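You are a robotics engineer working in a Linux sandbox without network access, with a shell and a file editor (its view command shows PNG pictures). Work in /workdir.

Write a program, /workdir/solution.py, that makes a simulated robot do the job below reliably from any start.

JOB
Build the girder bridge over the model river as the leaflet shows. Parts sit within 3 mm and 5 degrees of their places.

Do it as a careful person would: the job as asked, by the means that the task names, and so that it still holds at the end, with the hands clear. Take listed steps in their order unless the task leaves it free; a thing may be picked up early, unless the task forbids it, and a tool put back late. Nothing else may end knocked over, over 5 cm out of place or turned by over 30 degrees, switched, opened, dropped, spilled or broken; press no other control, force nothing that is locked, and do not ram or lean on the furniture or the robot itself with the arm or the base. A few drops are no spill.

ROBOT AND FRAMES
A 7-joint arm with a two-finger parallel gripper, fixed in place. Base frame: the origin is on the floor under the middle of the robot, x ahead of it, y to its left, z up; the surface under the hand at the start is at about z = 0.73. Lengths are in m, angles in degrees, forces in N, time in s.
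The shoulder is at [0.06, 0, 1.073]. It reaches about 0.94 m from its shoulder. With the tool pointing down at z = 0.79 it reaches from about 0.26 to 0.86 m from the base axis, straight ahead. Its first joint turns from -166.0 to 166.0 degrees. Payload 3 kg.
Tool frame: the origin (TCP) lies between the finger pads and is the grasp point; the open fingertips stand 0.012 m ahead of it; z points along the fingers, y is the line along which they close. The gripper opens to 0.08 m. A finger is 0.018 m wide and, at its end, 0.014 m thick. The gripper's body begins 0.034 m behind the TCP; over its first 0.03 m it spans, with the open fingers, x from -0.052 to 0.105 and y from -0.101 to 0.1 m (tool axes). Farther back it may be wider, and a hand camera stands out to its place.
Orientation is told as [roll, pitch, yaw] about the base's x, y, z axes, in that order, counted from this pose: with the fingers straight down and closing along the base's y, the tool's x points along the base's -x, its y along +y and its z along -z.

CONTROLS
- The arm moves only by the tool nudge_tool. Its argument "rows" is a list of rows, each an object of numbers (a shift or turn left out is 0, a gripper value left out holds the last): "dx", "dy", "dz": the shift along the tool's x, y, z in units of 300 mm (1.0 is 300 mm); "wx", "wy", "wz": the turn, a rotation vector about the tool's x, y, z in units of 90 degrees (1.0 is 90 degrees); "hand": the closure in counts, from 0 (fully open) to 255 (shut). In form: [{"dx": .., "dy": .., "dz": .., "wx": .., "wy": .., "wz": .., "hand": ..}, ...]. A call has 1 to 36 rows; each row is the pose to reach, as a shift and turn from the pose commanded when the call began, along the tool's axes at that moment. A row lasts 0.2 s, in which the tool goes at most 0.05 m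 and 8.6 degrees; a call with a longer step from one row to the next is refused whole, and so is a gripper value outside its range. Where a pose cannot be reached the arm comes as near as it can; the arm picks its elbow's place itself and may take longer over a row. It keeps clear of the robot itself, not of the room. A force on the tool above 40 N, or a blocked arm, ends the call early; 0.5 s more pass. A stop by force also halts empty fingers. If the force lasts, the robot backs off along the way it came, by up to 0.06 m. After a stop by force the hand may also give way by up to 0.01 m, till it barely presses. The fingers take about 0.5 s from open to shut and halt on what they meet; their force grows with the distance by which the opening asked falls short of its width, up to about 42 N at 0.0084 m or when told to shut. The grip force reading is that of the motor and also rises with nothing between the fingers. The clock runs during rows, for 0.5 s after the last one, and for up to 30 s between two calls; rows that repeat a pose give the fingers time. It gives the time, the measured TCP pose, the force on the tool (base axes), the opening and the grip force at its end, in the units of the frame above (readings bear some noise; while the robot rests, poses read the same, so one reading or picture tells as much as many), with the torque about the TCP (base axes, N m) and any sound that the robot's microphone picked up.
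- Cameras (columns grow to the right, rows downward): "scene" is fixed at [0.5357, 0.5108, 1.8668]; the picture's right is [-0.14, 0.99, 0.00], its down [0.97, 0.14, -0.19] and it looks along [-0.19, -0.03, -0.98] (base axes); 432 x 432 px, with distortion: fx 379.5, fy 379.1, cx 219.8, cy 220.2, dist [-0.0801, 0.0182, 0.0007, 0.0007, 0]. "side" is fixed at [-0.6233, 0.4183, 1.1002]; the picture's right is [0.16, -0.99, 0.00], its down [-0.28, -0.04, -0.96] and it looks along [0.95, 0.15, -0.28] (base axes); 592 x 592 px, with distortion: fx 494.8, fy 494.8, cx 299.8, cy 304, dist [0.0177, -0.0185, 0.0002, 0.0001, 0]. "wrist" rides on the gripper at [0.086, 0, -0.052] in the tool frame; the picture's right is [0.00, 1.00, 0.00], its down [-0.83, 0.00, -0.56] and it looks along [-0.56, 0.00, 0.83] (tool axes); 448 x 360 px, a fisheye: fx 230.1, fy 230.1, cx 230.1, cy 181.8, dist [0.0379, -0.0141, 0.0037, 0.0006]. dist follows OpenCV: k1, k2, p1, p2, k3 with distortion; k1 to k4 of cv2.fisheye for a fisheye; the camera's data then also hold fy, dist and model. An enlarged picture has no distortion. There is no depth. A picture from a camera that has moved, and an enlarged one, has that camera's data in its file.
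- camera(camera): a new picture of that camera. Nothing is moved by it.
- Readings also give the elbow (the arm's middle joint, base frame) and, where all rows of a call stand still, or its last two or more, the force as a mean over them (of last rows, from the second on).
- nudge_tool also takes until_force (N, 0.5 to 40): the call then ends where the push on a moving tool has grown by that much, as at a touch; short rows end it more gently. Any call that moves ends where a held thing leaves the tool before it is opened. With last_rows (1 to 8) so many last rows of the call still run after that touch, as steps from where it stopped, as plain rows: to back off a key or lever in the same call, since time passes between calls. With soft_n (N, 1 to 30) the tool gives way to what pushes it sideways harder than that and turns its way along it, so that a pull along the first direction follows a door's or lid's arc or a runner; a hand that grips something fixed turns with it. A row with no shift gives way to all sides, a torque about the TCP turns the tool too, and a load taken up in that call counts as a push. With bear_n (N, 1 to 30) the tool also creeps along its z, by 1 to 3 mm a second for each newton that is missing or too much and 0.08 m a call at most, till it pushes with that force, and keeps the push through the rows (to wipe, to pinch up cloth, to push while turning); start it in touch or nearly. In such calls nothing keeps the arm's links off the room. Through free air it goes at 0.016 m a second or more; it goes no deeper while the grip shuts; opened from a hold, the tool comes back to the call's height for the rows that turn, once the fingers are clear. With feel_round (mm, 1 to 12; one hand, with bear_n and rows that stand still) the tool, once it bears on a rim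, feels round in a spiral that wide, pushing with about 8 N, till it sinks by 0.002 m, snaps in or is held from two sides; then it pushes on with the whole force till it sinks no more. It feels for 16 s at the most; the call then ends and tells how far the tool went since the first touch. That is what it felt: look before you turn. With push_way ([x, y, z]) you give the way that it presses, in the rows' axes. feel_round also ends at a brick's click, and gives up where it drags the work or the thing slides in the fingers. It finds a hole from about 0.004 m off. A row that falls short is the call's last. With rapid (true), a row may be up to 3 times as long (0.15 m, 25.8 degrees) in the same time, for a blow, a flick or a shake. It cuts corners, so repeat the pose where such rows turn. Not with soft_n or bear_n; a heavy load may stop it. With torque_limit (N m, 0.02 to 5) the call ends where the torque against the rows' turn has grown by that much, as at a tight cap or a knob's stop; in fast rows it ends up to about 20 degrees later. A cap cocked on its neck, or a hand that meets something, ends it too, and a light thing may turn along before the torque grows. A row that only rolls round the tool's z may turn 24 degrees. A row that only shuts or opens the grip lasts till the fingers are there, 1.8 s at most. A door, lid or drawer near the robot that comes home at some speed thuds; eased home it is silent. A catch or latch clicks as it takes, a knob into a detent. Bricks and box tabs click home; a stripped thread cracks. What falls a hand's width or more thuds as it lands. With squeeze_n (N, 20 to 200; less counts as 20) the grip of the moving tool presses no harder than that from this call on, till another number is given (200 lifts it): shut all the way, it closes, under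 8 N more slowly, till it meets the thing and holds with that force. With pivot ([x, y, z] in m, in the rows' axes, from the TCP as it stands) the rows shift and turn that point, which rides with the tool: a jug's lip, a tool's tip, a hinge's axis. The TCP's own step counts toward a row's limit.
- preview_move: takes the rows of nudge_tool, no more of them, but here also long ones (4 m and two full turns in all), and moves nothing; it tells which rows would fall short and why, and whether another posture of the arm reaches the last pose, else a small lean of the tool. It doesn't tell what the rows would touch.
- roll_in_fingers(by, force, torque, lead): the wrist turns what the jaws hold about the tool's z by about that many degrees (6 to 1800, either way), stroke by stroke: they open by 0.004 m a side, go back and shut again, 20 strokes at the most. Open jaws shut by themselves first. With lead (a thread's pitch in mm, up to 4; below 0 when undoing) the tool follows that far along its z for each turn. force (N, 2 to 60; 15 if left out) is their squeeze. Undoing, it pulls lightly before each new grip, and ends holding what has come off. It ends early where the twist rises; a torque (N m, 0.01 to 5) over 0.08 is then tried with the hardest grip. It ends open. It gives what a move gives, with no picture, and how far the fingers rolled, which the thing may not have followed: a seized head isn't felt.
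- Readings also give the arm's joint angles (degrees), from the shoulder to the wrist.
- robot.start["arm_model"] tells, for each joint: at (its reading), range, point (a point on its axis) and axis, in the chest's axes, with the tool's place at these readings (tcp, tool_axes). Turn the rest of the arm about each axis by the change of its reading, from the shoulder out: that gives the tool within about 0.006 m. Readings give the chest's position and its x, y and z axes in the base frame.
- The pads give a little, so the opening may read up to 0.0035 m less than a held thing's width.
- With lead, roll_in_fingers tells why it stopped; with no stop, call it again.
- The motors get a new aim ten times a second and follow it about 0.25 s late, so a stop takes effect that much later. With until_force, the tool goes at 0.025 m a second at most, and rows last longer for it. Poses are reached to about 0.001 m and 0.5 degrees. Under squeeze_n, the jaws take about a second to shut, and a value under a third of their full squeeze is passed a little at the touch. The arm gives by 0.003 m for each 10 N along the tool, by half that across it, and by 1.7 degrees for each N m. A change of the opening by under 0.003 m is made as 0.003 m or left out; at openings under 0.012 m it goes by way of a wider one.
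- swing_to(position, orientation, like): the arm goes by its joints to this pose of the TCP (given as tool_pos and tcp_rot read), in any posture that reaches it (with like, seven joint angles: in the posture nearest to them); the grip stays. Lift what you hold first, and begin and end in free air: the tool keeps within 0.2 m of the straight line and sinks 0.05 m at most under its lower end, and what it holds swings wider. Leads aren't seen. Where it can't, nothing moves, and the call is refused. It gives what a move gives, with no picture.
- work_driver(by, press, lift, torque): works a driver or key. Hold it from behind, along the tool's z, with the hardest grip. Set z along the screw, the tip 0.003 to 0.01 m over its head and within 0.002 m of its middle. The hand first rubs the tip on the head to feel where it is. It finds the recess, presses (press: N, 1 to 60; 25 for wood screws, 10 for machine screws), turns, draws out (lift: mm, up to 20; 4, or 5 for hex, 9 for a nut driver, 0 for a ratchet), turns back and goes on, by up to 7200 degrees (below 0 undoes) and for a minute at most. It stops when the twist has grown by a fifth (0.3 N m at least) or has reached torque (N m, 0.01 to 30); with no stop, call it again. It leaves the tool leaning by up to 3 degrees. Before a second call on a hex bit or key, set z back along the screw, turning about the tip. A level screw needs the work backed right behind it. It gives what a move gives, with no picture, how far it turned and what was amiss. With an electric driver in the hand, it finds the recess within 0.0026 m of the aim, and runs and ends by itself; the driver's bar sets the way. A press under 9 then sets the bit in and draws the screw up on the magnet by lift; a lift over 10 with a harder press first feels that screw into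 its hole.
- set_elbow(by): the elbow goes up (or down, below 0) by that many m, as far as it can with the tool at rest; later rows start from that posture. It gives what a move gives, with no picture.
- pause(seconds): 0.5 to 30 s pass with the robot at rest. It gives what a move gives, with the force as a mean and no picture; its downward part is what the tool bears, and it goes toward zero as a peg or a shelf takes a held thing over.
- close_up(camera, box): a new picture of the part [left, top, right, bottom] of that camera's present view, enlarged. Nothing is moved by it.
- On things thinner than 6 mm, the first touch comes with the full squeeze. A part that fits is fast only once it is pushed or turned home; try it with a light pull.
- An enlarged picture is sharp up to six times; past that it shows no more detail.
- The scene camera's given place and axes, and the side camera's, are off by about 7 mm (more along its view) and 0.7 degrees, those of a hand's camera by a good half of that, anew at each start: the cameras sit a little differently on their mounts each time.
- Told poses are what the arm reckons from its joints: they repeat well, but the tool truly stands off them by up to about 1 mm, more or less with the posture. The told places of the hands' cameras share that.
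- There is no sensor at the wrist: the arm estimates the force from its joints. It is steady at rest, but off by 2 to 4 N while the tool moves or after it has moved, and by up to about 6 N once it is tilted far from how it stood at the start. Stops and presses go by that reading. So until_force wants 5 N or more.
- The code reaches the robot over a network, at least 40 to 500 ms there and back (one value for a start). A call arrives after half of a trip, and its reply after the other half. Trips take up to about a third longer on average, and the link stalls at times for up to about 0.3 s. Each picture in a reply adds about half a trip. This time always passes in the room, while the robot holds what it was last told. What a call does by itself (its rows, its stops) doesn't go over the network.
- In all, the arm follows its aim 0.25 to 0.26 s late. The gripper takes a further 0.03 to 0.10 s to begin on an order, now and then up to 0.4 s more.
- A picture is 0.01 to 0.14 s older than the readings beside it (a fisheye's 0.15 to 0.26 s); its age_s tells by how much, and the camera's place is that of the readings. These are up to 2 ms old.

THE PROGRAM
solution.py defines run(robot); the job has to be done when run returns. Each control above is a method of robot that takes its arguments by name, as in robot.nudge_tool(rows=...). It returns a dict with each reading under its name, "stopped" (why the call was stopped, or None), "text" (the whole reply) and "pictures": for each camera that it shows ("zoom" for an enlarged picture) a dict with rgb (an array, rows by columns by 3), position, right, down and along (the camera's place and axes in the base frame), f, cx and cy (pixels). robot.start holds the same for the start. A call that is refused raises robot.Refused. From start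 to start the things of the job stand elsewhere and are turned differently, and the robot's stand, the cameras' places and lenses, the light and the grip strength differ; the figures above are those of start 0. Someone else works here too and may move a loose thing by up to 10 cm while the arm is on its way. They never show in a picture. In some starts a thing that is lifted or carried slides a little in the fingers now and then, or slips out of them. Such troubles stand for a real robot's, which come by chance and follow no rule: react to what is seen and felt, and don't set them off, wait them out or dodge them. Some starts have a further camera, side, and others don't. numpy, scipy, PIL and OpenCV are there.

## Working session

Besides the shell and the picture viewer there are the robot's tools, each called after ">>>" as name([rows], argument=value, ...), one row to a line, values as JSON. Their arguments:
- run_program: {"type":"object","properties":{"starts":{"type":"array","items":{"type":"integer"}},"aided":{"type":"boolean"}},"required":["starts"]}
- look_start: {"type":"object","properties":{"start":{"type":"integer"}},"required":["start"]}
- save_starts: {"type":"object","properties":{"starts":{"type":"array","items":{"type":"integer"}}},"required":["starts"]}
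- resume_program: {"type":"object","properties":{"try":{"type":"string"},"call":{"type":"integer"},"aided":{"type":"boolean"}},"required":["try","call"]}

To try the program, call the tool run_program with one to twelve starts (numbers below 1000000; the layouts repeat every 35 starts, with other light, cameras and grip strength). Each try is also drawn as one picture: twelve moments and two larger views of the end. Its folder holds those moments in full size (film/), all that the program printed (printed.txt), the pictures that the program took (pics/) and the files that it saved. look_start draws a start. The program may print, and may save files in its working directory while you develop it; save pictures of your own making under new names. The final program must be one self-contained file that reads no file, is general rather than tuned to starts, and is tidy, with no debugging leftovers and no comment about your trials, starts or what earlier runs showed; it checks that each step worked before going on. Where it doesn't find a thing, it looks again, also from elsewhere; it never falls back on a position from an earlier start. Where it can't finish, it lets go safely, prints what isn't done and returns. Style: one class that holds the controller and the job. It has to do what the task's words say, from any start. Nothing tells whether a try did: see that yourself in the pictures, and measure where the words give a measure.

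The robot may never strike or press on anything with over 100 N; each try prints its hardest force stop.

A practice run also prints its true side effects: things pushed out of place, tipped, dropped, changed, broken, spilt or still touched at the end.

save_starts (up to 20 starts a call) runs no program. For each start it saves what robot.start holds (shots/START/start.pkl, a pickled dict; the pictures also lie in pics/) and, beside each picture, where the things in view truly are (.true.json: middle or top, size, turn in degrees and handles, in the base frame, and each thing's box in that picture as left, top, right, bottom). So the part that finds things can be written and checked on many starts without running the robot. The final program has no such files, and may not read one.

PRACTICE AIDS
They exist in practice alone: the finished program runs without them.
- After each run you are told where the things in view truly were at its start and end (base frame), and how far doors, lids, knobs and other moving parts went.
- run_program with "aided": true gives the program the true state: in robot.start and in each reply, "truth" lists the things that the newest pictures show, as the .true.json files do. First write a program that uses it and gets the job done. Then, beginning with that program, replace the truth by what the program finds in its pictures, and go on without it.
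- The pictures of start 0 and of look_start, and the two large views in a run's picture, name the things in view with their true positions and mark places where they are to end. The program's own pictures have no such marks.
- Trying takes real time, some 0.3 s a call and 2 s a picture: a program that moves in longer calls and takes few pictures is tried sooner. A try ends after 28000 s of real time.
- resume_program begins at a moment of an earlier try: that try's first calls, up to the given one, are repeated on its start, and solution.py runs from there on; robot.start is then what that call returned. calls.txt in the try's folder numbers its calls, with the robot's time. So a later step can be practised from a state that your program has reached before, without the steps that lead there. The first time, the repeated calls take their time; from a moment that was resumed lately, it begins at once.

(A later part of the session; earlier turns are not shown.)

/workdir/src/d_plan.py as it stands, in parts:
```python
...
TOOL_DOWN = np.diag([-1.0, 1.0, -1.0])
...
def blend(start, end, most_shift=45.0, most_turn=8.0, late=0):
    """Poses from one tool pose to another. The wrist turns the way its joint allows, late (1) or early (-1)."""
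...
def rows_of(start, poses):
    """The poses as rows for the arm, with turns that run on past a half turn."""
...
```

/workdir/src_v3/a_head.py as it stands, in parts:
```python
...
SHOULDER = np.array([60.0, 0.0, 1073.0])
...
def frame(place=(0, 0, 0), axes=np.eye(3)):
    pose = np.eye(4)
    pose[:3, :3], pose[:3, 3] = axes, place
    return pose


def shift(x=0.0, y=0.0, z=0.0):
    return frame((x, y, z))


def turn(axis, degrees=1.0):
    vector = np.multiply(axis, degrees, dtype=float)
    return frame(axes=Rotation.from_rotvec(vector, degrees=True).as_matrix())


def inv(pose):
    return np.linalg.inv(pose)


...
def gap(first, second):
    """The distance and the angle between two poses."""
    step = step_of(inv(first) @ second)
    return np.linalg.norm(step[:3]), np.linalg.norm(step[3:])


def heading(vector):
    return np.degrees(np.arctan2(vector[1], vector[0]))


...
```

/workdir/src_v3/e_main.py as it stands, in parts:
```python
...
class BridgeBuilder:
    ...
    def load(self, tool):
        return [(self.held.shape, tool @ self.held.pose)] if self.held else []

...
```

```bash
cd /workdir && ls runs/017_start143; grep -n '^11[5-8]\b' runs/017_start143/calls.txt | cut -c1-400 | head; sed -n 112,124p runs/017_start143/calls.txt | cut -c1-260; grep -o 'q3 [-0-9]*' runs/017_start143/log.txt | cut -c4- | tr '\n' ' '; echo; grep -o 'q3 [-0-9]*' runs/017_start131/log.txt | cut -c4- | tr '\n' ' '; echo; sed -n 75,128p runs/017_start140/log.txt | cut -c9-200
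```

```text
calls.txt
film
film.png
log.pkl
log.txt
pics
printed.txt
solution.py
115:115 180.7 s nudge_tool
116:116 181.8 s set_elbow
117:117 183.7 s nudge_tool
118:118 184.6 s set_elbow
112 175.6 s set_elbow
113 178.0 s nudge_tool
114 179.2 s nudge_tool
115 180.7 s nudge_tool
116 181.8 s set_elbow
117 183.7 s nudge_tool
118 184.6 s set_elbow
119 185.8 s nudge_tool
120 188.7 s nudge_tool
121 189.6 s set_elbow
122 190.7 s nudge_tool
123 192.6 s nudge_tool
124 193.5 s set_elbow
-5 -10 2 20 25 15 -7 -9 12 12 30 24 23 21 21 22 28 27 27 26 26 29 34 26 -70 -49 -49 -32 -28 -28 -27 -27 -27 -18 -18 -23 -26 -28 -28 -29 -29 -25 76 56 65 52 49 31 25 19 19 22 35 18 18 19 19 18 18 20 37 31 5 44 36 40 31 31 31 38 30 39 39 41 37 37 38 31 31 32 30 30 31 29 30 30 30 31 29 30 30 30 30 30 29 29 29 29 30 26 27 27 27 27 29 28 29 24 
-24 -29 -14 2 4 -4 -24 -24 -37 -26 16 16 14 14 16 27 26 26 25 25 28 2 16 29 28 25 25 26 30 20 18 18 17 18 17 17 16 16 21 -9 6 28 28 26 26 26 24 23 23 22 22 24 3 -14 5 -15 5 5 4 4 4 28 26 26 24 24 30 9 26 50 15 15 14 14 15 23 23 23 22 22 23 33 22 -2 -19 -19 -18 -18 -20 -42 -19 -18 -18 -17 -17 -19 -27 -17 -3 -1 -1 -1 -1 2 2 2 2 2 2 -16 18 24 22 20 20 21 11 11 10 10 10 11 3 -7 10 7 4 4 5 27 26 26 25 25 28 8 -7 12 12 8 8 9 34 24 22 22 21 21 24 7 20 40 18 18 16 16 16 40 7 7 7 7 7 8 2 -20 -2 -3 -2 -2 -2 10 10 10 10 10 11 4 8 -12 -12 -11 -11 -12 -34 -34 -32 -32 -31 -31 -36 -36 -32 -32 -30 -27 -27 -27 
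  #56 nudge 16 [] t=98.9 [577.9 171.2 837.1] [-31.1, 39.3, 55.1] e [0.9 0.2 -1.2 0.2 0 -0.1] F [-1 1 -1] w 69.0 q3 -62 
  #57 set_e 0 ['by'] t=100.8 [578.4 172 837.7] [-31.2, 39.3, 55.0] e [0 0 0 0 0 0] F [0 -1 -2] w 69.0 q3 -26 
  #58 pic 17 creep [-0.6 0.3 0.1 0 -0.1 0]
  #59 nudge 8 [] t=103.2 [613.1 135.4 821.3] [-3.0, 39.3, 55.1] e [-0.3 -0.2 1 0.1 0 -0.2] F [0 0 -1] w 69.0 q3 -19 
  #60 pic 18 creep [0.1 -0.4 -0.5 0 0.1 0]
  locate pier True [2.5 -2.8 0.1 -0.3 -0.1 1.3] [610.4 76.2 745][92.1 -0.6 -123.2] m=0.45/0.09 n=296
  #61 nudge 2 [] t=104.5 [609.6 128.3 793.8] [-2.5, 40.5, 54.9] e [0.2 -0.3 1.1 -0.2 0 0] F [0 0 0] w 69.0 q3 -18 
  #62 nudge 5 ['until'] t=106.9 [594.7 104 759.2] [-2.5, 40.6, 55.4] e [-0.3 0.3 1 -0.2 0 -0.3] F [0 -1 1] w 69.0 q3 -18 
  #63 nudge 2 ['squee'] t=108.3 [594.7 104.1 759.3] [-2.5, 40.6, 55.4] e [-0.3 0.4 0.8 -0.2 0 -0.3] F [0 -1 2] w 0.0 q3 -18 
!! pick the fingers did not close on the pier []
== recover 1
  #64 nudge 8 [] t=110.5 [590 107.3 915.2] [-2.5, 40.5, 55.5] e [-0.3 0 0.6 -0.1 -0.1 -0.3] F [1 -2 0] w 0.0 q3 -20 
== rescan 1
  #66 nudge 13 [] t=114.2 [572 73.3 994.4] [-0.3, -1.2, 7.7] e [-0.7 0.1 0.6 0.1 -0.1 0.2] F [0 0 -1] w 80.0 q3 -24 
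  #67 pic 19 creep [-0.3 0.4 0.2 0 0 -0.1]
  #69 nudge 13 [] t=117.7 [634.1 133.9 990.3] [0.2, 20.7, 68.2] e [0.1 -0.4 1.1 -0.1 -0.2 0] F [1 0 0] w 80.0 q3 -20 
  #70 pic 20 creep [0.4 -0.2 -0.1 0.1 0.1 0]
  loose pier [542 46.2 745.1][88.5 1.7 56.5] 0.75
== complete pier 1
  plan 6.66 grasp [14 11 27.5][-90 0 140] open 69.0 berth
  #72 nudge 10 [] t=135.3 [555 110 839.4] [-29.8, 41.7, 55.2] e [0 -0.1 0.9 -0.2 -0.2 0.1] F [1 -1 0] w 69.0 q3 -26 
  #73 pic 21 creep [0 -0.4 0.1 0 0 0]
  #74 nudge 8 [] t=137.6 [591.4 75.4 820] [-1.8, 41.7, 55.4] e [-0.9 -0.1 1.3 -0.2 -0.1 -0.2] F [0 0 2] w 69.0 q3 -20 
  #75 pic 22 creep [0.2 0.8 -0.5 0 -0.1 0]
  locate pier True [0.6 1.2 -1.1 -0.1 0.3 2] [541.5 47.4 746.2][88.4 -0.3 56.8] m=0.79/0.30 n=260
  #76 nudge 2 [] t=139.0 [587.8 67.6 792.1] [-0.5, 40.4, 56.2] e [0 0.1 1.4 0 0.3 0.1] F [0 1 2] w 69.0 q3 -19 
  #77 nudge 5 ['until'] t=141.4 [573.3 44.4 756.8] [-0.3, 39.9, 56.4] e [-0.5 -0.4 1.1 0.1 0.2 0.4] F [0 -1 1] w 69.0 q3 -19 
  #78 nudge 2 ['squee'] t=143.1 [573.4 44.7 757.1] [0.2, 40.0, 56.8] e [-0.5 -0.3 0.7 -0.2 0.3 0.1] F [-1 0 0] w 54.6 q3 -19 
  #79 nudge 4 [] t=144.5 [573.3 44.6 779.1] [0.3, 39.9, 56.8] e [-0.5 -0.2 0.7 -0.3 0.2 0.1] F [0 0 -3] w 54.6 q3 -19 
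== set_down 1
  #80 nudge 24 [] t=150.6 [127.8 577.7 832.7] [0.0, -39.4, 55.6] e [0.4 0 0.4 0 0 0.1] F [0 1 -3] w 54.6 q3 -26 
  #81 nudge 5 [] t=152.7 [69.4 652.3 823.4] [0.0, -49.9, 50.6] e [-0.1 -0.1 0.5 0.2 0.1 0.2] F [-1 2 -3] w 54.6 q3 -14 
  #82 pic 23 creep [-0.4 -0.4 0.7 -0.1 0 -0.1]
  hold [-0.1 -0.2 0.3 -0.5 -0.8 0.1] m=0.85/0.26 n=239
  #83 nudge 2 ['until'] t=154.3 [68.6 651.1 810.8] [-0.3, -49.5, 50.8] e [0.3 -0.8 0.8 -0.1 -0.2 0.3] F [-1 2 -4] w 54.6 q3 -15 
  #84 nudge 2 ['until'] t=155.9 [67.5 652.4 794.4] [-0.8, -49.1, 51.2] e [-2.3 0.2 -1 -0.1 0 0.1] F [0 1 -1] w 54.6 q3 -15 stopped in row 2: the force on the tool changed by as much as was ask
  #85 nudge 2 [] t=157.2 [67.5 652.4 794.4] [-0.8, -49.1, 51.2] e [0 0 0 0 0 0] F [0 1 -1] w 74.6 q3 -15 
  #86 nudge 5 [] t=158.2 [57.8 640.3 807.8] [-0.8, -49.1, 51.3] e [0 -0.3 34.5 -0.1 0 -0.1] F [2 0 -3] w 74.6 q3 -13 
!! go the arm fell short of its aim []
== recover 1
  #87 nudge 2 [] t=159.3 [57.8 640.3 807.7] [-0.8, -49.1, 51.3] e [0.1 -0.3 34.6 -0.1 0 -0.1] F [2 0 -3] w 79.6 q3 -13 
  #88 nudge 8 [] t=160.1 [57.3 640.2 816.4] [-0.9, -49.1, 51.3] e [102.8 -0.1 122.9 0 0 -0.1] F [0 0 -2] w 79.6 q3 -13 
== rescan 1
  #89 preview would fall short: row 1, 2 (row 1: joint 5, 6 at its end (1 is at the shoulder); short by 0.008 m and 3.0 degrees; another posture of the arm reaches the last pose)
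  #90 preview would fall short: row 1 (row 1: joint 5, 6 at its end (1 is at the shoulder); short by 0.118 m and 33.0 degrees; another posture of the arm reaches the last pose)
  #91 preview would fall short: row 2 (row 2: joint 5, 6 at its end (1 is at the shoulder); short by 0.09 m and 43.0 degrees; another posture of the arm reaches the last pose)
  #92 preview would fall short: row 1 (row 1: joint 5, 6 at its end (1 is at the shoulder); short by 0.135 m and 38.0 degrees; another posture of the arm reaches the last pose)
  #94 nudge 19 [] t=161.4 [57.6 640 822.7] [-0.8, -49.1, 51.2] e [-7.3 6.1 330.6 43.7 -34.5 92.3] F [1 2 -2] w 79.6 q3 -12 
!! go the arm fell short of its aim []
== recover 1
  #95 nudge 2 [] t=162.4 [57.5 640.1 822.8] [-0.8, -49.1, 51.2] e [-7.4 6 330.5 43.7 -34.5 92.3] F [1 2 -2] w 79.6 q3 -12 
  #96 nudge 7 [] t=163.2 [57.4 640.1 828.6] [-0.8, -49.1, 51.2] e [90 6.1 409.2 43.7 -34.5 92.3] F [1 3 -2] w 79.6 q3 -12 
== rescan 1
  #97 preview would fall short: row 1, 2 (row 1: joint 5, 6 at its end (1 is at the shoulder); short by 0.009 m and 3.0 degrees; another posture of the arm reaches the last pose)
```

```bash
cd /workdir && python - <<'E'
import pickle,json
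s=pickle.load(open('shots/0/start.pkl','rb')); print(s.keys()); print(json.dumps(s['arm_model'],default=lambda a:a.tolist())); print(s['text'][:1500])
E
sed -n 110,140p runs/017_start126/log.txt | cut -c9-230; sed -n 535,548p runs/017_start136/log.txt | cut -c9-200; grep -n 'preview' runs/017_start143/log.txt | head -5 | cut -c1-250
```

```text
dict_keys(['stopped', 'text', 't', 'tool_pos', 'tcp_rot', 'wrist_force', 'torque', 'width', 'finger_force', 'joint angles', 'elbow', 'chest position', 'chest axes', 'pictures', 'arm_model'])
{"at": [52.02, -2.55, 0.46, 126.44, -0.08, 56.04, 52.35], "range": [[-164.0, 164.0], [-99.0, 99.0], [-164.0, 164.0], [6.0, 174.0], [-164.0, 164.0], [-33.0, 179.0], [-209.0, 119.0]], "point": [[0.06, 0.0, 0.0], [0.06, 0.0, 0.0], [0.0514, -0.0111, 0.3157], [0.1016, 0.0543, 0.3194], [0.3238, 0.3436, 0.1737], [0.3238, 0.3436, 0.1737], [0.3775, 0.4134, 0.0668]], "axis": [[0.0, 0.0, 1.0], [-0.7882, 0.6154, 0.0], [-0.0274, -0.035, 0.999], [-0.7931, 0.6091, -0.0004], [0.5058, 0.6582, -0.5576], [-0.7935, 0.6085, -0.0015], [0.0019, 0.0001, -1.0]], "slides": [false, false, false, false, false, false, false], "tcp": [0.3777, 0.4134, -0.0332], "tool_axes": [[-1.0, -0.003, -0.0019], [-0.003, 1.0, 0.0001], [0.0019, 0.0001, -1.0]]}
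t: 0.0
tool_pos: [0.3777, 0.4132, 1.0398]
tcp_rot: [0.0, -0.1, 0.2]
wrist_force: [0.0, 0.0, 0.0]
torque: [0.0, 0.0, 0.0]
width: 0.08
finger_force: 0.0
joint angles: [52.0, -2.5, 0.5, 126.4, -0.1, 56.0, 52.3]
elbow: [0.1021, 0.0538, 1.3921]
chest position: [0.0001, -0.0, 1.073]
chest axes: [[1.0, 0.0, 0.0], [0.0, 1.0, 0.0], [0.0, 0.0, 1.0]]
  #82 nudge 5 ['until'] t=161.6 [484.3 486.7 802.7] [-1.7, -41.7, 45.7] e [0.9 0.2 -0.6 -0.4 0 -0.2] F [-1 1 -1] w 32.0 q3 -14 
  #83 pic 24 creep [-0.4 0.2 0 0 0 0.1]
  hold [-0.1 0 0.4 0.5 0.4 0] m=0.77/0.13 n=120
  base [-0.3 0.3 0.2 0.1 0 0] m=0.60
  #84 nudge 1 ['until'] t=163.1 [483.8 487 803.1] [-1.0, -42.5, 45.2] e [0.7 0.7 -0.8 -0.2 -0.1 -0.1] F [-1 1 -2] w 32.0 q3 -13 
  #85 pic 25 creep [0.2 0 0.4 0 0 0]
  hold [0 0 0 -0.2 0.1 -0.1] m=0.77/0.13 n=120
  base [0 0.1 -0.4 0 0 0] m=0.60
  #86 nudge 2 [] t=164.9 [484 486.7 801] [-1.0, -42.5, 45.2] e [0.7 0.7 -0.9 -0.3 0 0] F [-1 0 -1] w 32.0 q3 -13 
  #87 nudge 2 ['until'] t=166.4 [484 486.8 791.4] [-1.0, -42.4, 45.1] e [0.1 0.8 -1.6 -0.3 0.1 0.2] F [-1 1 1] w 32.0 q3 -13 stopped in row 2: the force on the tool changed by as much as was aske
  #88 nudge 2 [] t=167.8 [484.4 486.4 791.4] [-1.6, -42.4, 45.6] e [0 -0.6 0 0.3 0 -0.4] F [-1 1 0] w 51.8 q3 -14 
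  #89 nudge 5 [] t=169.5 [457 460.4 831.9] [-0.9, -42.5, 45.1] e [0.6 -0.8 -0.4 0.2 -0.1 -0.4] F [-1 0 0] w 51.8 q3 -14 
  #90 pic 26 creep [-0.1 0.2 -0.2 0 0 0]
  #91 nudge 8 [] t=172.1 [477.2 423.4 851.7] [27.3, -42.6, 44.7] e [-0.7 -0.3 -0.6 0.1 -0.2 -0.2] F [0 0 0] w 51.8 q3 26 
  #92 pic 27 creep [0.4 -0.1 0.2 -0.1 0 0]
  sits_right pier False [0.5 0.4 3.2 0.3 -3.7 -0.2] [487.7 490.7 748.9][0.2 -4 45.2] m=0.62/0.17 n=266
!! build_in the pier does not seem to sit right [0.75, 0.52, 0.75, 0.5, 0.21, 0.24, 0.71, 0.23]
== recover 2
  #93 nudge 2 [] t=173.9 [476.9 423.5 851.5] [27.3, -42.6, 44.7] e [-0.4 -0.1 -0.4 0.1 -0.2 -0.2] F [0 0 0] w 58.9 q3 26 
  #94 nudge 6 [] t=175.8 [506.8 409 947.1] [27.4, -42.5, 44.7] e [-0.1 1.3 -0.4 0 -0.1 -0.2] F [-2 1 1] w 58.9 q3 23 
== rescan 2
  #95 preview would fall short: row 1 (row 1: joint 6, 7 at its end (1 is at the shoulder); short by 0.065 m and 38.0 degrees; another posture of the arm reaches the last pose)
  #96 preview would fall short: row 1, 2 (row 1: joint 6, 7 at its end (1 is at the shoulder); short by 0.025 m and 16.0 degrees; another posture of the arm reaches the last pose)
  #97 preview would fall short: row 1 (row 1: joint 6, 7 at its end (1 is at the shoulder); short by 0.056 m and 43.0 degrees; another posture of the arm reaches the last pose)
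  #98 preview would fall short: row 1, 2 (row 1: joint 6, 7 at its end (1 is at the shoulder); short by 0.028 m and 19.0 degrees; another posture of the arm reaches the last pose)
  #99 preview would fall short: row 1, 2 (row 1: joint 6, 7 at its end (1 is at the shoulder); short by 0.024 m and 26.0 degrees; another posture of the arm reaches the last pose)
  #100 preview would fall short: row 1 (row 1: joint 6, 7 at its end (1 is at the shoulder); short by 0.053 m and 24.0 degrees; another posture of the arm reaches the last pose)
  #101 preview would fall short: row 1 (row 1: joint 6, 7 at its end (1 is at the shoulder); short by 0.09 m and 50.0 degrees; another posture of the arm reaches the last pose)
  #102 preview would fall short: row 1, 2 (row 1: joint 6, 7 at its end (1 is at the shoulder); short by 0.032 m and 42.0 degrees; another posture of the arm reaches the last pose)
!! rescan the camera cannot be brought to look there []
== recover 2
  #381 nudge 2 ['until'] t=571.8 [146 602.8 807.8] [0.3, 60.0, 139.7] e [0.8 1.6 -0.9 0.2 -0.1 -0.1] F [0 0 2] w 12.6 q3 1 
  #382 nudge 3 ['until'] t=573.5 [146.6 603.5 791.3] [0.3, 60.0, 139.7] e [3.8 1.1 -2.8 0.5 0.1 0.1] F [0 0 1] w 12.6 q3 1 stopped in row 3: the force on the tool changed by as much as was ask
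  #383 nudge 2 [] t=574.7 [146.5 603.5 791.4] [0.3, 60.0, 139.7] e [0 0.1 -0.1 0 0 0] F [0 0 1] w 32.7 q3 1 
  #384 nudge 5 [] t=576.2 [111.3 633.8 818.2] [0.4, 60.0, 139.7] e [0.1 0.1 1.1 -0.1 0 0] F [0 -1 -1] w 32.7 q3 1 
== complete cross beam 9
  plan 1.79 grasp [0 0 16.5][180 -40 180] open 26.0 direct
  #386 nudge 24 [] t=582.2 [81.5 575.8 867.3] [-27.6, -50.1, 49.2] e [-0.2 -0.6 0.3 -0.1 0.3 0.1] F [1 0 1] w 25.7 q3 -16 
  #387 pic 116 creep [-0.5 -0.4 -0.4 0.1 -0.1 -0.1]
  #388 nudge 8 [] t=583.5 [86.7 572.5 865.7] [-23.8, -50.3, 49.2] e [0.7 41.1 -13.4 23.9 0.3 0.4] F [0 -1 1] w 25.7 q3 -27 
!! go the arm fell short of its aim []
== recover 9
  #389 nudge 2 [] t=584.6 [87.8 572.5 866.1] [-23.8, -50.3, 49.2] e [0 40.3 -13.1 23.9 0.3 0.4] F [-1 -1 1] w 32.7 q3 -27 
  #390 nudge 5 [] t=586.2 [74.8 593.9 959.3] [-23.8, -50.2, 49.2] e [-0.4 63.5 -8 23.9 0.4 0.4] F [1 -2 -1] w 32.7 q3 -25 
== rescan 9
```

View /workdir/runs/017_start143/film.png

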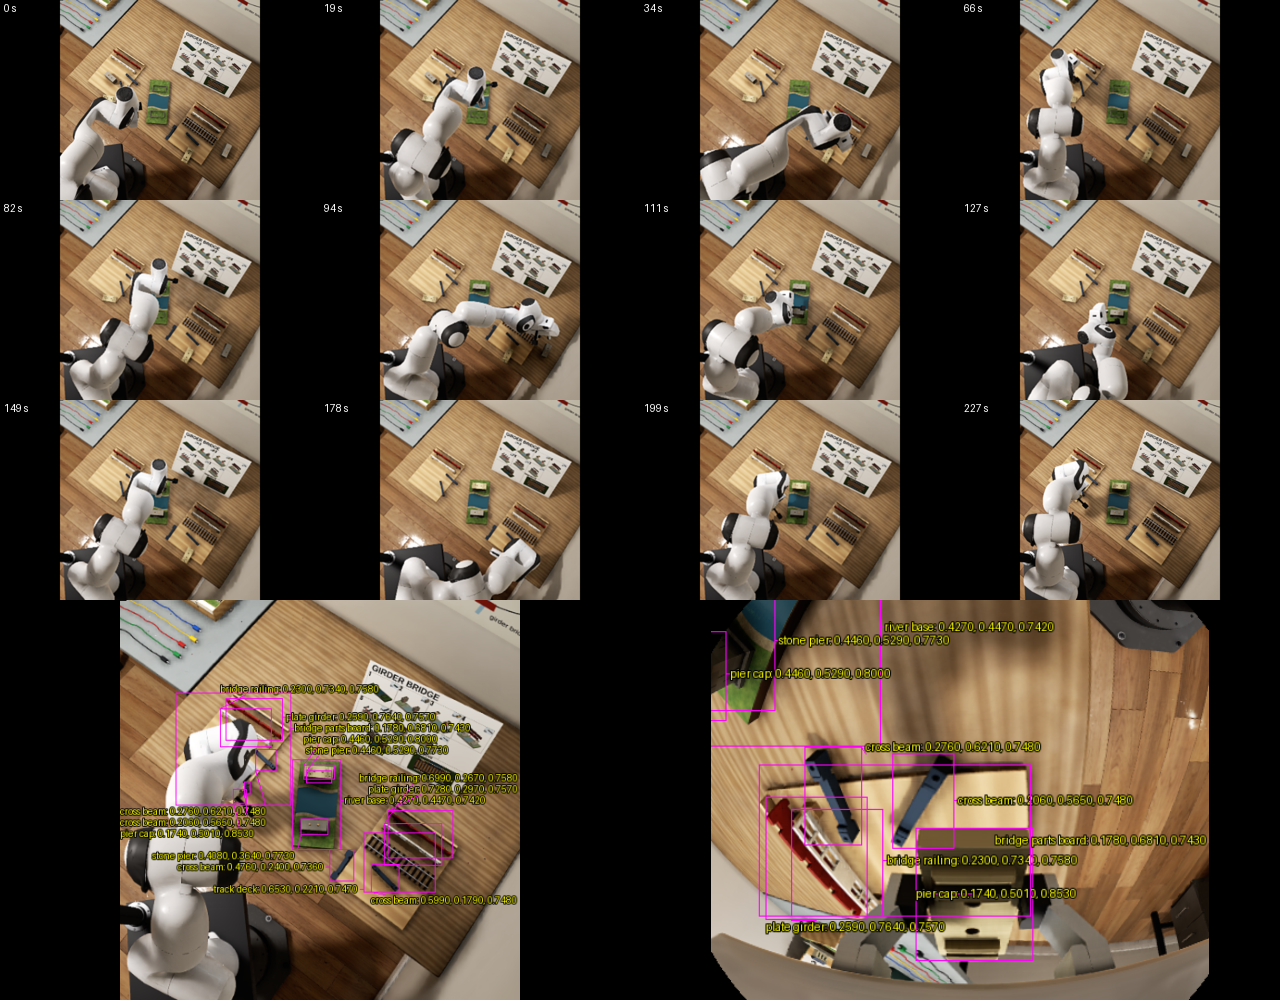

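```bash
cd /workdir && sed -n 170,260p runs/017_start143/log.txt | grep nudge | cut -c9-150 | head -20; grep -n 'q3 -70\|q3 76\|q3 65' -B1 runs/017_start143/log.txt | cut -c1-170
```

```text
  #125 nudge 2 [] t=194.5 [283.5 394.6 819.1] [-2.0, -4.7, 114.3] e [1.1 1.5 7.4 0 0 0] F [1 0 1] w 37.4 q3 32 
  #126 nudge 13 [] t=195.8 [272.7 411.4 812.9] [-2.8, -4.5, 116.1] e [241.8 77.1 -15.6 3.4 -3.8 19.4] F [-2 -1 2] w 37.4 q3 30 
  #128 nudge 2 [] t=197.8 [272.3 410.3 820.9] [-3.1, -5.0, 116.1] e [1.2 0.7 7 0.3 -0.4 0] F [-1 2 1] w 37.4 q3 31 
  #129 nudge 13 [] t=199.1 [262.9 425.5 813.5] [-3.4, -4.8, 118.0] e [225.3 73.1 -16.7 4.4 -4.4 17.5] F [0 -1 -1] w 37.4 q3 29 
  #130 nudge 2 [] t=200.3 [260.2 423.5 827.8] [-3.7, -5.2, 118.1] e [226.1 76.5 -16 4.7 -4.8 17.4] F [0 0 -1] w 37.4 q3 30 
  #131 nudge 12 [] t=201.6 [260.2 423.5 827.6] [-3.7, -5.2, 118.1] e [417.4 216.9 -29.2 9.1 -9.2 34.8] F [0 0 -1] w 37.4 q3 30 
  #133 nudge 2 [] t=203.5 [259.1 422.7 835.1] [-4.0, -5.6, 118.1] e [0.8 0.9 7.4 0.3 -0.4 0] F [-1 0 -1] w 37.4 q3 31 
  #134 nudge 12 [] t=204.8 [249.8 438.5 826.2] [-4.7, -5.6, 119.7] e [206.3 72.9 -29 5.7 -5.1 15.9] F [-1 -2 0] w 37.4 q3 29 
  #135 nudge 2 [] t=206.0 [247.3 436.9 839.5] [-5.4, -5.7, 119.7] e [207.2 75.9 -27.3 6.4 -5.1 15.9] F [0 -1 -2] w 37.4 q3 30 
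  #136 nudge 12 [] t=207.3 [247.3 436.9 839.5] [-5.4, -5.7, 119.7] e [385.1 206.9 -49.9 12.5 -9.8 31.8] F [0 -1 -2] w 37.4 q3 30 
  #137 nudge 2 [] t=208.3 [246.4 435.5 847] [-5.7, -6.1, 119.7] e [386.9 209.4 -42.1 12.9 -10.1 31.9] F [2 -1 -1] w 37.4 q3 30 
  #138 nudge 12 [] t=209.6 [238.3 451.1 837.3] [-5.7, -6.1, 121.3] e [509.3 370.9 -33.8 19.4 -15.2 46.2] F [1 0 0] w 37.4 q3 30 
  #140 nudge 2 [] t=211.7 [235.5 448.2 851] [-6.4, -6.6, 121.3] e [0.9 2.5 1.2 0.7 -0.5 0] F [-1 -2 0] w 37.4 q3 29 
  #141 nudge 11 [] t=213.0 [235.4 448.2 850.9] [-6.4, -6.6, 121.3] e [189.5 28.2 -67.6 7.8 -6 14.4] F [-1 -2 0] w 37.4 q3 29 
  #142 nudge 2 [] t=214.1 [233.6 447.5 858.5] [-7.1, -6.7, 121.4] e [190.5 30.1 -60.1 8.5 -6.1 14.3] F [1 1 0] w 37.4 q3 29 
  #143 nudge 11 [] t=215.5 [222.4 460.8 846.3] [-6.8, -6.4, 122.9] e [352.1 103.2 -100.9 16 -11.4 27.1] F [0 1 -3] w 37.4 q3 29 
  #144 nudge 2 [] t=216.5 [221.1 459.5 854.2] [-7.1, -6.7, 122.9] e [353.9 106.3 -93.4 16.4 -11.6 27.2] F [-2 0 -1] w 37.4 q3 30 
  #145 nudge 11 [] t=217.8 [211.1 471.8 842.8] [-7.1, -6.7, 123.9] e [483.8 208.1 -104.9 24.1 -17.3 39] F [-1 -1 -1] w 37.4 q3 26 
  #146 nudge 2 [] t=219.0 [208.4 468.3 856.7] [-7.5, -7.1, 124.0] e [485.7 216.4 -101.9 24.6 -17.5 39] F [0 -1 1] w 37.4 q3 27 
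  #147 nudge 10 [] t=220.3 [208.3 468.4 856.6] [-7.5, -7.1, 124.0] e [592.2 350.5 -88.7 32.3 -23.9 50.9] F [0 -1 1] w 37.4 q3 27 
69-[  324]   plan 5.90 grasp [-28 0 40.2][-170 -20 0] open 46.0 direct
70:[  340]   #51 nudge 20 [] t=92.0 [764.9 154 847] [-39.3, 19.0, 52.6] e [0.2 0.5 -1.3 0.1 -0.1 0.2] F [1 -1 2] w 46.1 q3 -70 
--
103-[  464]   #75 pic 23 creep [0 0.3 -0.5 0.1 0 0]
104:[  475]   #76 nudge 8 [] t=126.7 [346.2 329.2 855.4] [-33.7, 21.0, 166.1] e [0.7 -0.1 0.4 0.2 -0.2 0.1] F [-1 -2 -1] w 52.9 q3 76 
--
109-[  485]   plan 0.14 grasp [0 0 13.5][180 0 0] open 52.0 direct
110:[  493]   #80 nudge 13 [] t=132.2 [92.3 449.6 840.1] [-36.0, 3.7, 160.2] e [0.1 0.7 -0.6 -0.4 0 -0.1] F [0 -3 -2] w 52.9 q3 65 
```

```bash
cd /workdir && cat src/a_head.py src/b_shapes.py src/d_plan.py > solution.py && cat >> solution.py <<'E'

def T(r): return frame(np.multiply(r['tool_pos'], 1000), Rotation.from_euler('xyz', r['tcp_rot'], degrees=True).as_matrix() @ TOOL_DOWN)
def run(robot):
    r = robot.start; print(r['tool_pos'], r['tcp_rot'], r['joint angles'], r['elbow']); print(r.get('arm_model'))
    goal = frame((408, 364, 850), turn(Z, 166)[:3, :3] @ TOOL_DOWN)
    for k in range(2):
        rows = rows_of(T(r), blend(T(r), goal, 32, 7.5))
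        print('PREVIEW', robot.preview_move(rows=rows)['text'][:400])
        r = robot.nudge_tool(rows=rows); print('NUDGE', r['text'][:900]); print([k for k in r])
    r = robot.set_elbow(by=0.1); print('ELBOW', r['text'][:600])
    az = heading(T(r)[:3, 3] - SHOULDER)
    try:
        r = robot.swing_to(position=[r['tool_pos'][0], r['tool_pos'][1], 0.93], orientation=[0, 0, az + 45], like=[az, 10, 0, 120, 0, 50, -45]); print('SWING', r['text'][:700])
    except robot.Refused as e: print('refused', e)
    rows = rows_of(T(r), blend(T(r), shift(z=60) @ goal, 32, 7.5))
    r = robot.nudge_tool(rows=rows); print('NUDGE', r['text'][:600])
E
```

```text
(no output)
```

>>> resume_program(try="017_start143", call=116)

```text
start 143: the program ran to its end; ended at 186 s after 7 calls; force stops 0; side effects: gb bed b is still touched; picture: runs/018_start143/film.png
truly, at the start (base frame, m): river base middle [0.427, 0.447, 0.742], turned -103.0 degrees; stone pier middle [0.142, 0.646, 0.765], turned -140.0 degrees; pier cap middle [0.119, 0.512, 0.745], turned -109.0 degrees; plate girder middle [0.259, 0.764, 0.757], turned -44.0 degrees; cross beam middle [0.276, 0.621, 0.748], turned -142.0 degrees; cross beam middle [0.206, 0.565, 0.748], turned 6.0 degrees; bridge railing middle [0.23, 0.734, 0.758], turned -44.0 degrees; stone pier middle [0.785, 0.079, 0.757], turned 143.0 degrees; pier cap middle [0.553, 0.086, 0.746], turned -38.0 degrees; plate girder middle [0.728, 0.297, 0.757], turned -45.0 degrees; cross beam middle [0.599, 0.179, 0.748], turned 35.0 degrees; cross beam middle [0.476, 0.24, 0.736], turned 135.0 degrees; bridge railing middle [0.699, 0.267, 0.758], turned -45.0 degrees; track deck middle [0.653, 0.221, 0.747], turned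 -45.0 degrees; bridge parts board middle [0.178, 0.681, 0.743], turned -44.0 degrees
truly, at the end (base frame, m): river base middle [0.427, 0.447, 0.742], turned -103.0 degrees; stone pier middle [0.446, 0.529, 0.773], turned -103.0 degrees; pier cap middle [0.446, 0.529, 0.8], turned -103.0 degrees; plate girder middle [0.259, 0.764, 0.757], turned -44.0 degrees; cross beam middle [0.276, 0.621, 0.748], turned -142.0 degrees; cross beam middle [0.206, 0.565, 0.748], turned 6.0 degrees; bridge railing middle [0.23, 0.734, 0.758], turned -44.0 degrees; stone pier middle [0.408, 0.364, 0.773], turned -103.0 degrees; pier cap middle [0.502, 0.171, 0.789], turned -6.0 degrees; plate girder middle [0.728, 0.297, 0.757], turned -45.0 degrees; cross beam middle [0.599, 0.179, 0.748], turned 35.0 degrees; cross beam middle [0.476, 0.24, 0.736], turned 135.0 degrees; bridge railing middle [0.699, 0.267, 0.758], turned -45.0 degrees; track deck middle [0.653, 0.221, 0.747], turned -45.0 degrees; bridge deck board middle [0.646, 0.215, 0.743], turned -45.0 degrees
 and 4.0 degrees)
joints allow a turn about the tool's z of: [340.0, 0.0]
chest position: [0.0, 0.0, 1.0729]
chest axes: [[1.0, 0.0001, 0.0], [-0.0001, 1.0, 0.0], [0.0, 0.0, 1.0]]
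['stopped', 'text', 't', 'tool_pos', 'tcp_rot', 'wrist_force', 'torque', 'width', 'finger_force', 'joint angles', 'elbow', 'out of reach, approached as far as the arm can', "joints allow a turn about the tool's z of", 'chest position', 'chest axes', 'pictures']
PREVIEW would fall short: row 1, 2, 3, 4, 5, 6, 7, 8, 9, 10, 11, 12, 13 (row 1: joint 6, 7 at its end (1 is at the shoulder); short by 0.01 m and 4.0 degrees; another posture of the arm reaches the last pose)
NUDGE t: 184.3
tool_pos: [0.5056, 0.1443, 0.789]
tcp_rot: [-2.2, -7.7, 80.2]
wrist_force: [0.2, -0.6, -0.7]
torque: [0.03, -0.05, -0.1]
width: 0.0374
finger_force: 21.2
joint angles: [-15.6, 43.6, 41.7, 113.3, 137.7, -32.8, -207.8]
elbow: [0.3281, -0.0182, 1.2589]
out of reach, approached as far as the arm can: row 1 (row 1: joint 6, 7 at its end (1 is at the shoulder); short by 0.01 m and 4.0 degrees)
joints allow a turn about the tool's z of: [350.0, 0.0]
chest position: [0.0, 0.0, 1.0729]
chest axes: [[1.0, 0.0, 0.0], [0.0, 1.0, 0.0], [0.0, 0.0, 1.0]]
['stopped', 'text', 't', 'tool_pos', 'tcp_rot', 'wrist_force', 'torque', 'width', 'finger_force', 'joint angles', 'elbow', 'out of reach, approached as far as the arm can', "joints allow a turn about the tool's z of", 'chest position', 'chest axes', 'pictures']
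ELBOW t: 185.3
tool_pos: [0.5055, 0.1445, 0.789]
tcp_rot: [-2.2, -7.7, 80.2]
wrist_force: [-0.4, -0.7, -0.5]
torque: [0.03, -0.1, -0.11]
width: 0.0374
finger_force: 20.8
joint angles: [-15.6, 43.6, 41.7, 113.3, 137.7, -32.8, -207.7]
elbow: [0.3281, -0.0182, 1.2589]
out of reach, approached as far as the arm can: row 1
chest position: [0.0, 0.0, 1.0729]
chest axes: [[1.0, 0.0, 0.0], [0.0, 1.0, 0.0], [0.0, 0.0, 1.0]]
refused it found no way there; nothing moved
NUDGE t: 186.2
tool_pos: [0.4998, 0.1537, 0.7933]
tcp_rot: [-2.7, -7.6, 83.8]
wrist_force: [1.0, -0.7, -1.4]
torque: [0.02, 0.04, -0.03]
width: 0.0374
finger_force: 21.3
joint angles: [-15.4, 43.0, 43.0, 114.4, 136.7, -32.8, -208.9]
elbow: [0.3249, -0.0149, 1.263]
out of reach, approached as far as the arm can: row 1 (row 1: joint 6, 7 at its end (1 is at the shoulder); short by 0.011 m and 4.0 degrees)
joints allow a turn about the tool's z of: [350.0, 0.0]
chest position: [0.0, 0.0, 1.0729]
chest axes: [[1.0, 0.0, 0.0], [0.0, 1.0, 0.0], [0.0, 0.0, 1.0]]
```

```bash
cd /workdir && cat src/a_head.py src/b_shapes.py src/d_plan.py > solution.py && cat >> solution.py <<'E'

def T(r): return frame(np.multiply(r['tool_pos'], 1000), Rotation.from_euler('xyz', r['tcp_rot'], degrees=True).as_matrix() @ TOOL_DOWN)
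def say(tag, r): print(tag, r['t'], r['tool_pos'], r['tcp_rot'], r['joint angles'], str(r.get('out of reach, approached as far as the arm can'))[:90])
def run(robot):
    r = robot.start; say('start', r)
    for z in (100, 100, 100):
        r = robot.nudge_tool(rows=rows_of(T(r), blend(T(r), shift(z=z) @ T(r), 32, 7.5))); say('up', r)
        az = heading(T(r)[:3, 3] - SHOULDER)
        for name, pos in (('here', r['tool_pos']), ('home', [0.06 + 0.5 * np.cos(np.radians(az)), 0.5 * np.sin(np.radians(az)), 1.05])):
            try:
                r = robot.swing_to(position=[float(v) for v in pos], orientation=[0, 0, az + 45], like=[az, 0, 0, 120, 0, 55, -45]); say('SWING ' + name, r); return
            except robot.Refused as e: print('refused', name, e)
E
```

```text
(no output)
```

>>> resume_program(try="017_start143", call=116)

```text
start 143: the program ran to its end; ended at 186 s after 9 calls; force stops 0; side effects: gb bed b is still touched; picture: runs/019_start143/film.png
truly, at the start (base frame, m): river base middle [0.427, 0.447, 0.742], turned -103.0 degrees; stone pier middle [0.142, 0.646, 0.765], turned -140.0 degrees; pier cap middle [0.119, 0.512, 0.745], turned -109.0 degrees; plate girder middle [0.259, 0.764, 0.757], turned -44.0 degrees; cross beam middle [0.276, 0.621, 0.748], turned -142.0 degrees; cross beam middle [0.206, 0.565, 0.748], turned 6.0 degrees; bridge railing middle [0.23, 0.734, 0.758], turned -44.0 degrees; stone pier middle [0.785, 0.079, 0.757], turned 143.0 degrees; pier cap middle [0.553, 0.086, 0.746], turned -38.0 degrees; plate girder middle [0.728, 0.297, 0.757], turned -45.0 degrees; cross beam middle [0.599, 0.179, 0.748], turned 35.0 degrees; cross beam middle [0.476, 0.24, 0.736], turned 135.0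 degrees; bridge railing middle [0.699, 0.267, 0.758], turned -45.0 degrees; track deck middle [0.653, 0.221, 0.747], turned -45.0 degrees; bridge parts board middle [0.178, 0.681, 0.743], turned -44.0 degrees
truly, at the end (base frame, m): river base middle [0.427, 0.447, 0.742], turned -103.0 degrees; stone pier middle [0.446, 0.529, 0.773], turned -103.0 degrees; pier cap middle [0.446, 0.529, 0.8], turned -103.0 degrees; plate girder middle [0.259, 0.764, 0.757], turned -44.0 degrees; cross beam middle [0.276, 0.621, 0.748], turned -142.0 degrees; cross beam middle [0.206, 0.565, 0.748], turned 6.0 degrees; bridge railing middle [0.23, 0.734, 0.758], turned -44.0 degrees; stone pier middle [0.408, 0.364, 0.773], turned -103.0 degrees; pier cap middle [0.549, 0.086, 0.856], turned -38.0 degrees; plate girder middle [0.728, 0.297, 0.757], turned -45.0 degrees; cross beam middle [0.599, 0.179, 0.748], turned 35.0 degrees; cross beam middle [0.476, 0.24, 0.736], turned 135.0 degrees; bridge railing middle [0.699, 0.267, 0.758], turned -45.0 degrees; track deck middle [0.653, 0.221, 0.747], turned -45.0 degrees; bridge deck board middle [0.646, 0.215, 0.743], turned -45.0 degrees
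start 181.8 [0.543, 0.0723, 0.7722] [-1.4, -9.8, 52.2] [-15.8, 43.1, 29.8, 108.6, 149.1, -27.7, -199.7] row 1
up 183.3 [0.5407, 0.0717, 0.8457] [-1.7, -10.4, 52.2] [-18.6, 34.0, 31.5, 110.2, 159.7, -32.7, -208.6] row 4 (row 4: joint 6, 7 at its end (1 is at the shoulder); short by 0.027 m and 1.0 degre
refused here it found no way there; nothing moved
refused home it found no way there; nothing moved
up 184.3 [0.5398, 0.0722, 0.8527] [-2.1, -10.6, 52.3] [-19.1, 32.9, 32.0, 110.8, 159.8, -32.8, -208.5] row 1 (row 1: joint 6, 7 at its end (1 is at the shoulder); short by 0.018 m and 0.0 degre
refused here it found no way there; nothing moved
refused home it found no way there; nothing moved
up 185.4 [0.5392, 0.0721, 0.8595] [-2.6, -10.9, 52.3] [-19.6, 31.8, 32.6, 111.5, 159.9, -32.8, -208.4] row 1 (row 1: joint 6, 7 at its end (1 is at the shoulder); short by 0.018 m and 0.0 degre
refused here it found no way there; nothing moved
refused home it found no way there; nothing moved
```

```bash
cd /workdir && cat runs/019*/printed.txt; head -3 runs/018*/printed.txt | cut -c1-300
```

```text
start 181.8 [0.543, 0.0723, 0.7722] [-1.4, -9.8, 52.2] [-15.8, 43.1, 29.8, 108.6, 149.1, -27.7, -199.7] row 1
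up 183.3 [0.5407, 0.0717, 0.8457] [-1.7, -10.4, 52.2] [-18.6, 34.0, 31.5, 110.2, 159.7, -32.7, -208.6] row 4 (row 4: joint 6, 7 at its end (1 is at the shoulder); short by 0.027 m and 1.0 degre
refused here it found no way there; nothing moved
refused home it found no way there; nothing moved
up 184.3 [0.5398, 0.0722, 0.8527] [-2.1, -10.6, 52.3] [-19.1, 32.9, 32.0, 110.8, 159.8, -32.8, -208.5] row 1 (row 1: joint 6, 7 at its end (1 is at the shoulder); short by 0.018 m and 0.0 degre
refused here it found no way there; nothing moved
refused home it found no way there; nothing moved
up 185.4 [0.5392, 0.0721, 0.8595] [-2.6, -10.9, 52.3] [-19.6, 31.8, 32.6, 111.5, 159.9, -32.8, -208.4] row 1 (row 1: joint 6, 7 at its end (1 is at the shoulder); short by 0.018 m and 0.0 degre
refused here it found no way there; nothing moved
refused home it found no way there; nothing moved
[0.543, 0.0723, 0.7722] [-1.4, -9.8, 52.2] [-15.8, 43.1, 29.8, 108.6, 149.1, -27.7, -199.7] [0.3291, -0.034, 1.2551]
{'at': [57.16, -16.2, 0.13, 150.4, 0.2, 45.76, 57.32], 'range': [[-164.0, 164.0], [-99.0, 99.0], [-164.0, 164.0], [6.0, 174.0], [-164.0, 164.0], [-33.0, 179.0], [-209.0, 119.0]], 'point': [[0.06, 0.0, 0.0], [0.06, 0.0, 0.0], [0.0122, -0.0741, 0.3034], [0.055, -0.0074, 0.3265], [0.2349, 0.2725, 0.117
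PREVIEW would fall short: row 4, 5, 6, 7, 8, 9, 10, 11, 12, 13, 14, 15, 16 (row 4: joint 6, 7 at its end (1 is at the shoulder); short by 0.01 m and 4.0 degrees; another posture of the arm reaches the last pose)
```

```bash
cd /workdir && cat src/a_head.py src/b_shapes.py src/d_plan.py > solution.py && cat >> solution.py <<'E'

def T(r): return frame(np.multiply(r['tool_pos'], 1000), Rotation.from_euler('xyz', r['tcp_rot'], degrees=True).as_matrix() @ TOOL_DOWN)
def say(tag, r): print(tag, r['t'], r['tool_pos'], r['tcp_rot'], r['joint angles'], str(r.get('out of reach, approached as far as the arm can'))[:90])
def FK(m, q):
    pose = shift(z=SHOULDER[2])
    for point, axis, angle in zip(m['point'], m['axis'], np.subtract(q, m['at'])):
        at = frame(np.multiply(point, 1000)); pose = pose @ at @ turn(axis, angle) @ inv(at)
    return pose @ frame(np.multiply(m['tcp'], 1000), Rotation.from_matrix(np.transpose(m['tool_axes'])).as_matrix())
def run(robot):
    r = robot.start; say('start', r); m = r['arm_model']; print(gap(FK(m, r['joint angles']), T(r)))
    for k in range(8):
        q = np.array(r['joint angles'])
        if abs(q[4]) < 40 and q[5] > 20: break
        az = heading(T(r)[:3, 3] - SHOULDER)
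        goal = np.array([az, -15, 0, 130, 0, 50, -45.])
        if q[5] < 30: goal[[4, 6]] = 0.8 * q[[4, 6]]
        n = int(abs(goal - q).sum() / 7) + 1
        fix = inv(FK(m, q)) @ T(r)
        poses = [FK(m, q + (goal - q) * s) @ fix for s in np.linspace(0, 1, n + 1)[1:]]
        for i in range(0, n, 12):
            r = robot.nudge_tool(rows=rows_of(T(r), poses[i:i + 12])); say(f'step{k}', r)
            if gap(T(r), poses[i:i + 12][-1])[0] > 10: break
    az = heading(T(r)[:3, 3] - SHOULDER)
    for like in (None, [az, 0., 0., 120., 0., 55., -45.]):
        try:
            r = robot.swing_to(position=[float(0.06 + 0.5 * np.cos(np.radians(az))), float(0.5 * np.sin(np.radians(az))), 1.05], orientation=[0, 0, az + 45 + 40 * bool(like)], **({'like': like} if like else {})); say('SWING ', r)
        except robot.Refused as e: print('refused', e)
E
```

```text
(no output)
```

>>> resume_program(try="017_start143", call=116)

```text
start 143: the program ran to its end; ended at 207 s after 10 calls; force stops 0; side effects: gb bed b is still touched; picture: runs/020_start143/film.png
truly, at the start (base frame, m): river base middle [0.427, 0.447, 0.742], turned -103.0 degrees; stone pier middle [0.142, 0.646, 0.765], turned -140.0 degrees; pier cap middle [0.119, 0.512, 0.745], turned -109.0 degrees; plate girder middle [0.259, 0.764, 0.757], turned -44.0 degrees; cross beam middle [0.276, 0.621, 0.748], turned -142.0 degrees; cross beam middle [0.206, 0.565, 0.748], turned 6.0 degrees; bridge railing middle [0.23, 0.734, 0.758], turned -44.0 degrees; stone pier middle [0.785, 0.079, 0.757], turned 143.0 degrees; pier cap middle [0.553, 0.086, 0.746], turned -38.0 degrees; plate girder middle [0.728, 0.297, 0.757], turned -45.0 degrees; cross beam middle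 [0.599, 0.179, 0.748], turned 35.0 degrees; cross beam middle [0.476, 0.24, 0.736], turned 135.0 degrees; bridge railing middle [0.699, 0.267, 0.758], turned -45.0 degrees; track deck middle [0.653, 0.221, 0.747], turned -45.0 degrees; bridge parts board middle [0.178, 0.681, 0.743], turned -44.0 degrees
truly, at the end (base frame, m): river base middle [0.427, 0.447, 0.742], turned -103.0 degrees; stone pier middle [0.446, 0.529, 0.773], turned -103.0 degrees; pier cap middle [0.446, 0.529, 0.8], turned -103.0 degrees; plate girder middle [0.259, 0.764, 0.757], turned -44.0 degrees; cross beam middle [0.276, 0.621, 0.748], turned -142.0 degrees; cross beam middle [0.206, 0.565, 0.748], turned 6.0 degrees; bridge railing middle [0.23, 0.734, 0.758], turned -44.0 degrees; stone pier middle [0.408, 0.364, 0.773], turned -103.0 degrees; pier cap middle [0.534, 0.164, 1.043], turned 13.0 degrees; plate girder middle [0.728, 0.297, 0.757], turned -45.0 degrees; cross beam middle [0.599, 0.179, 0.748], turned 35.0 degrees; cross beam middle [0.476, 0.24, 0.736], turned 135.0 degrees; bridge railing middle [0.699, 0.267, 0.758], turned -45.0 degrees; track deck middle [0.653, 0.221, 0.747], turned -45.0 degrees; bridge deck board middle [0.646, 0.215, 0.743], turned -45.0 degrees
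start 181.8 [0.543, 0.0723, 0.7722] [-1.4, -9.8, 52.2] [-15.8, 43.1, 29.8, 108.6, 149.1, -27.7, -199.7] row 1
(np.float64(0.41081762876601363), np.float64(0.1541796520435452))
step0 185.0 [0.6433, 0.0696, 0.8757] [-23.8, -29.3, 60.0] [-8.5, 25.8, 21.3, 115.8, 136.0, -4.4, -182.9] None
step0 188.0 [0.691, 0.1053, 1.0336] [-48.3, -47.5, 83.3] [-4.0, 9.1, 14.9, 121.1, 131.5, 17.5, -176.7] None
step0 191.0 [0.6615, 0.1561, 1.2064] [-82.9, -57.9, 126.3] [-4.8, -8.1, 13.5, 127.5, 123.5, 41.9, -163.8] None
step0 192.7 [0.6241, 0.1742, 1.2727] [-96.7, -57.7, 146.5] [-8.2, -15.7, 14.9, 130.3, 120.0, 53.5, -157.2] None
step1 195.7 [0.5853, 0.2062, 1.2129] [-38.0, -62.0, 107.0] [-8.1, -16.0, 17.1, 130.3, 85.4, 54.1, -123.8] None
step1 198.7 [0.5587, 0.1958, 1.1616] [-5.0, -41.2, 78.3] [-11.6, -16.5, 22.6, 129.7, 53.3, 54.7, -93.3] None
step1 201.8 [0.5513, 0.1638, 1.1365] [-6.0, -16.3, 66.6] [-18.3, -18.0, 31.8, 129.4, 23.6, 53.3, -64.5] None
step1 203.2 [0.5566, 0.1533, 1.1346] [-10.4, -10.4, 63.4] [-21.3, -18.4, 35.5, 129.4, 14.6, 51.8, -55.9] None
SWING  204.3 [0.5381, 0.1478, 1.0492] [0.2, 0.1, 62.0] [-13.1, -7.5, 29.5, 129.5, 4.5, 57.4, -48.2] None
SWING  206.9 [0.5379, 0.1476, 1.0499] [0.0, 0.0, 102.1] [50.0, -7.9, -32.0, 129.6, -5.0, 57.2, -81.2] None
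```

```bash
cd /workdir && cat runs/020*/printed.txt | tail -30
```

```text
start 181.8 [0.543, 0.0723, 0.7722] [-1.4, -9.8, 52.2] [-15.8, 43.1, 29.8, 108.6, 149.1, -27.7, -199.7] row 1
(np.float64(0.41081762876601363), np.float64(0.1541796520435452))
step0 185.0 [0.6433, 0.0696, 0.8757] [-23.8, -29.3, 60.0] [-8.5, 25.8, 21.3, 115.8, 136.0, -4.4, -182.9] None
step0 188.0 [0.691, 0.1053, 1.0336] [-48.3, -47.5, 83.3] [-4.0, 9.1, 14.9, 121.1, 131.5, 17.5, -176.7] None
step0 191.0 [0.6615, 0.1561, 1.2064] [-82.9, -57.9, 126.3] [-4.8, -8.1, 13.5, 127.5, 123.5, 41.9, -163.8] None
step0 192.7 [0.6241, 0.1742, 1.2727] [-96.7, -57.7, 146.5] [-8.2, -15.7, 14.9, 130.3, 120.0, 53.5, -157.2] None
step1 195.7 [0.5853, 0.2062, 1.2129] [-38.0, -62.0, 107.0] [-8.1, -16.0, 17.1, 130.3, 85.4, 54.1, -123.8] None
step1 198.7 [0.5587, 0.1958, 1.1616] [-5.0, -41.2, 78.3] [-11.6, -16.5, 22.6, 129.7, 53.3, 54.7, -93.3] None
step1 201.8 [0.5513, 0.1638, 1.1365] [-6.0, -16.3, 66.6] [-18.3, -18.0, 31.8, 129.4, 23.6, 53.3, -64.5] None
step1 203.2 [0.5566, 0.1533, 1.1346] [-10.4, -10.4, 63.4] [-21.3, -18.4, 35.5, 129.4, 14.6, 51.8, -55.9] None
SWING  204.3 [0.5381, 0.1478, 1.0492] [0.2, 0.1, 62.0] [-13.1, -7.5, 29.5, 129.5, 4.5, 57.4, -48.2] None
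SWING  206.9 [0.5379, 0.1476, 1.0499] [0.0, 0.0, 102.1] [50.0, -7.9, -32.0, 129.6, -5.0, 57.2, -81.2] None
```

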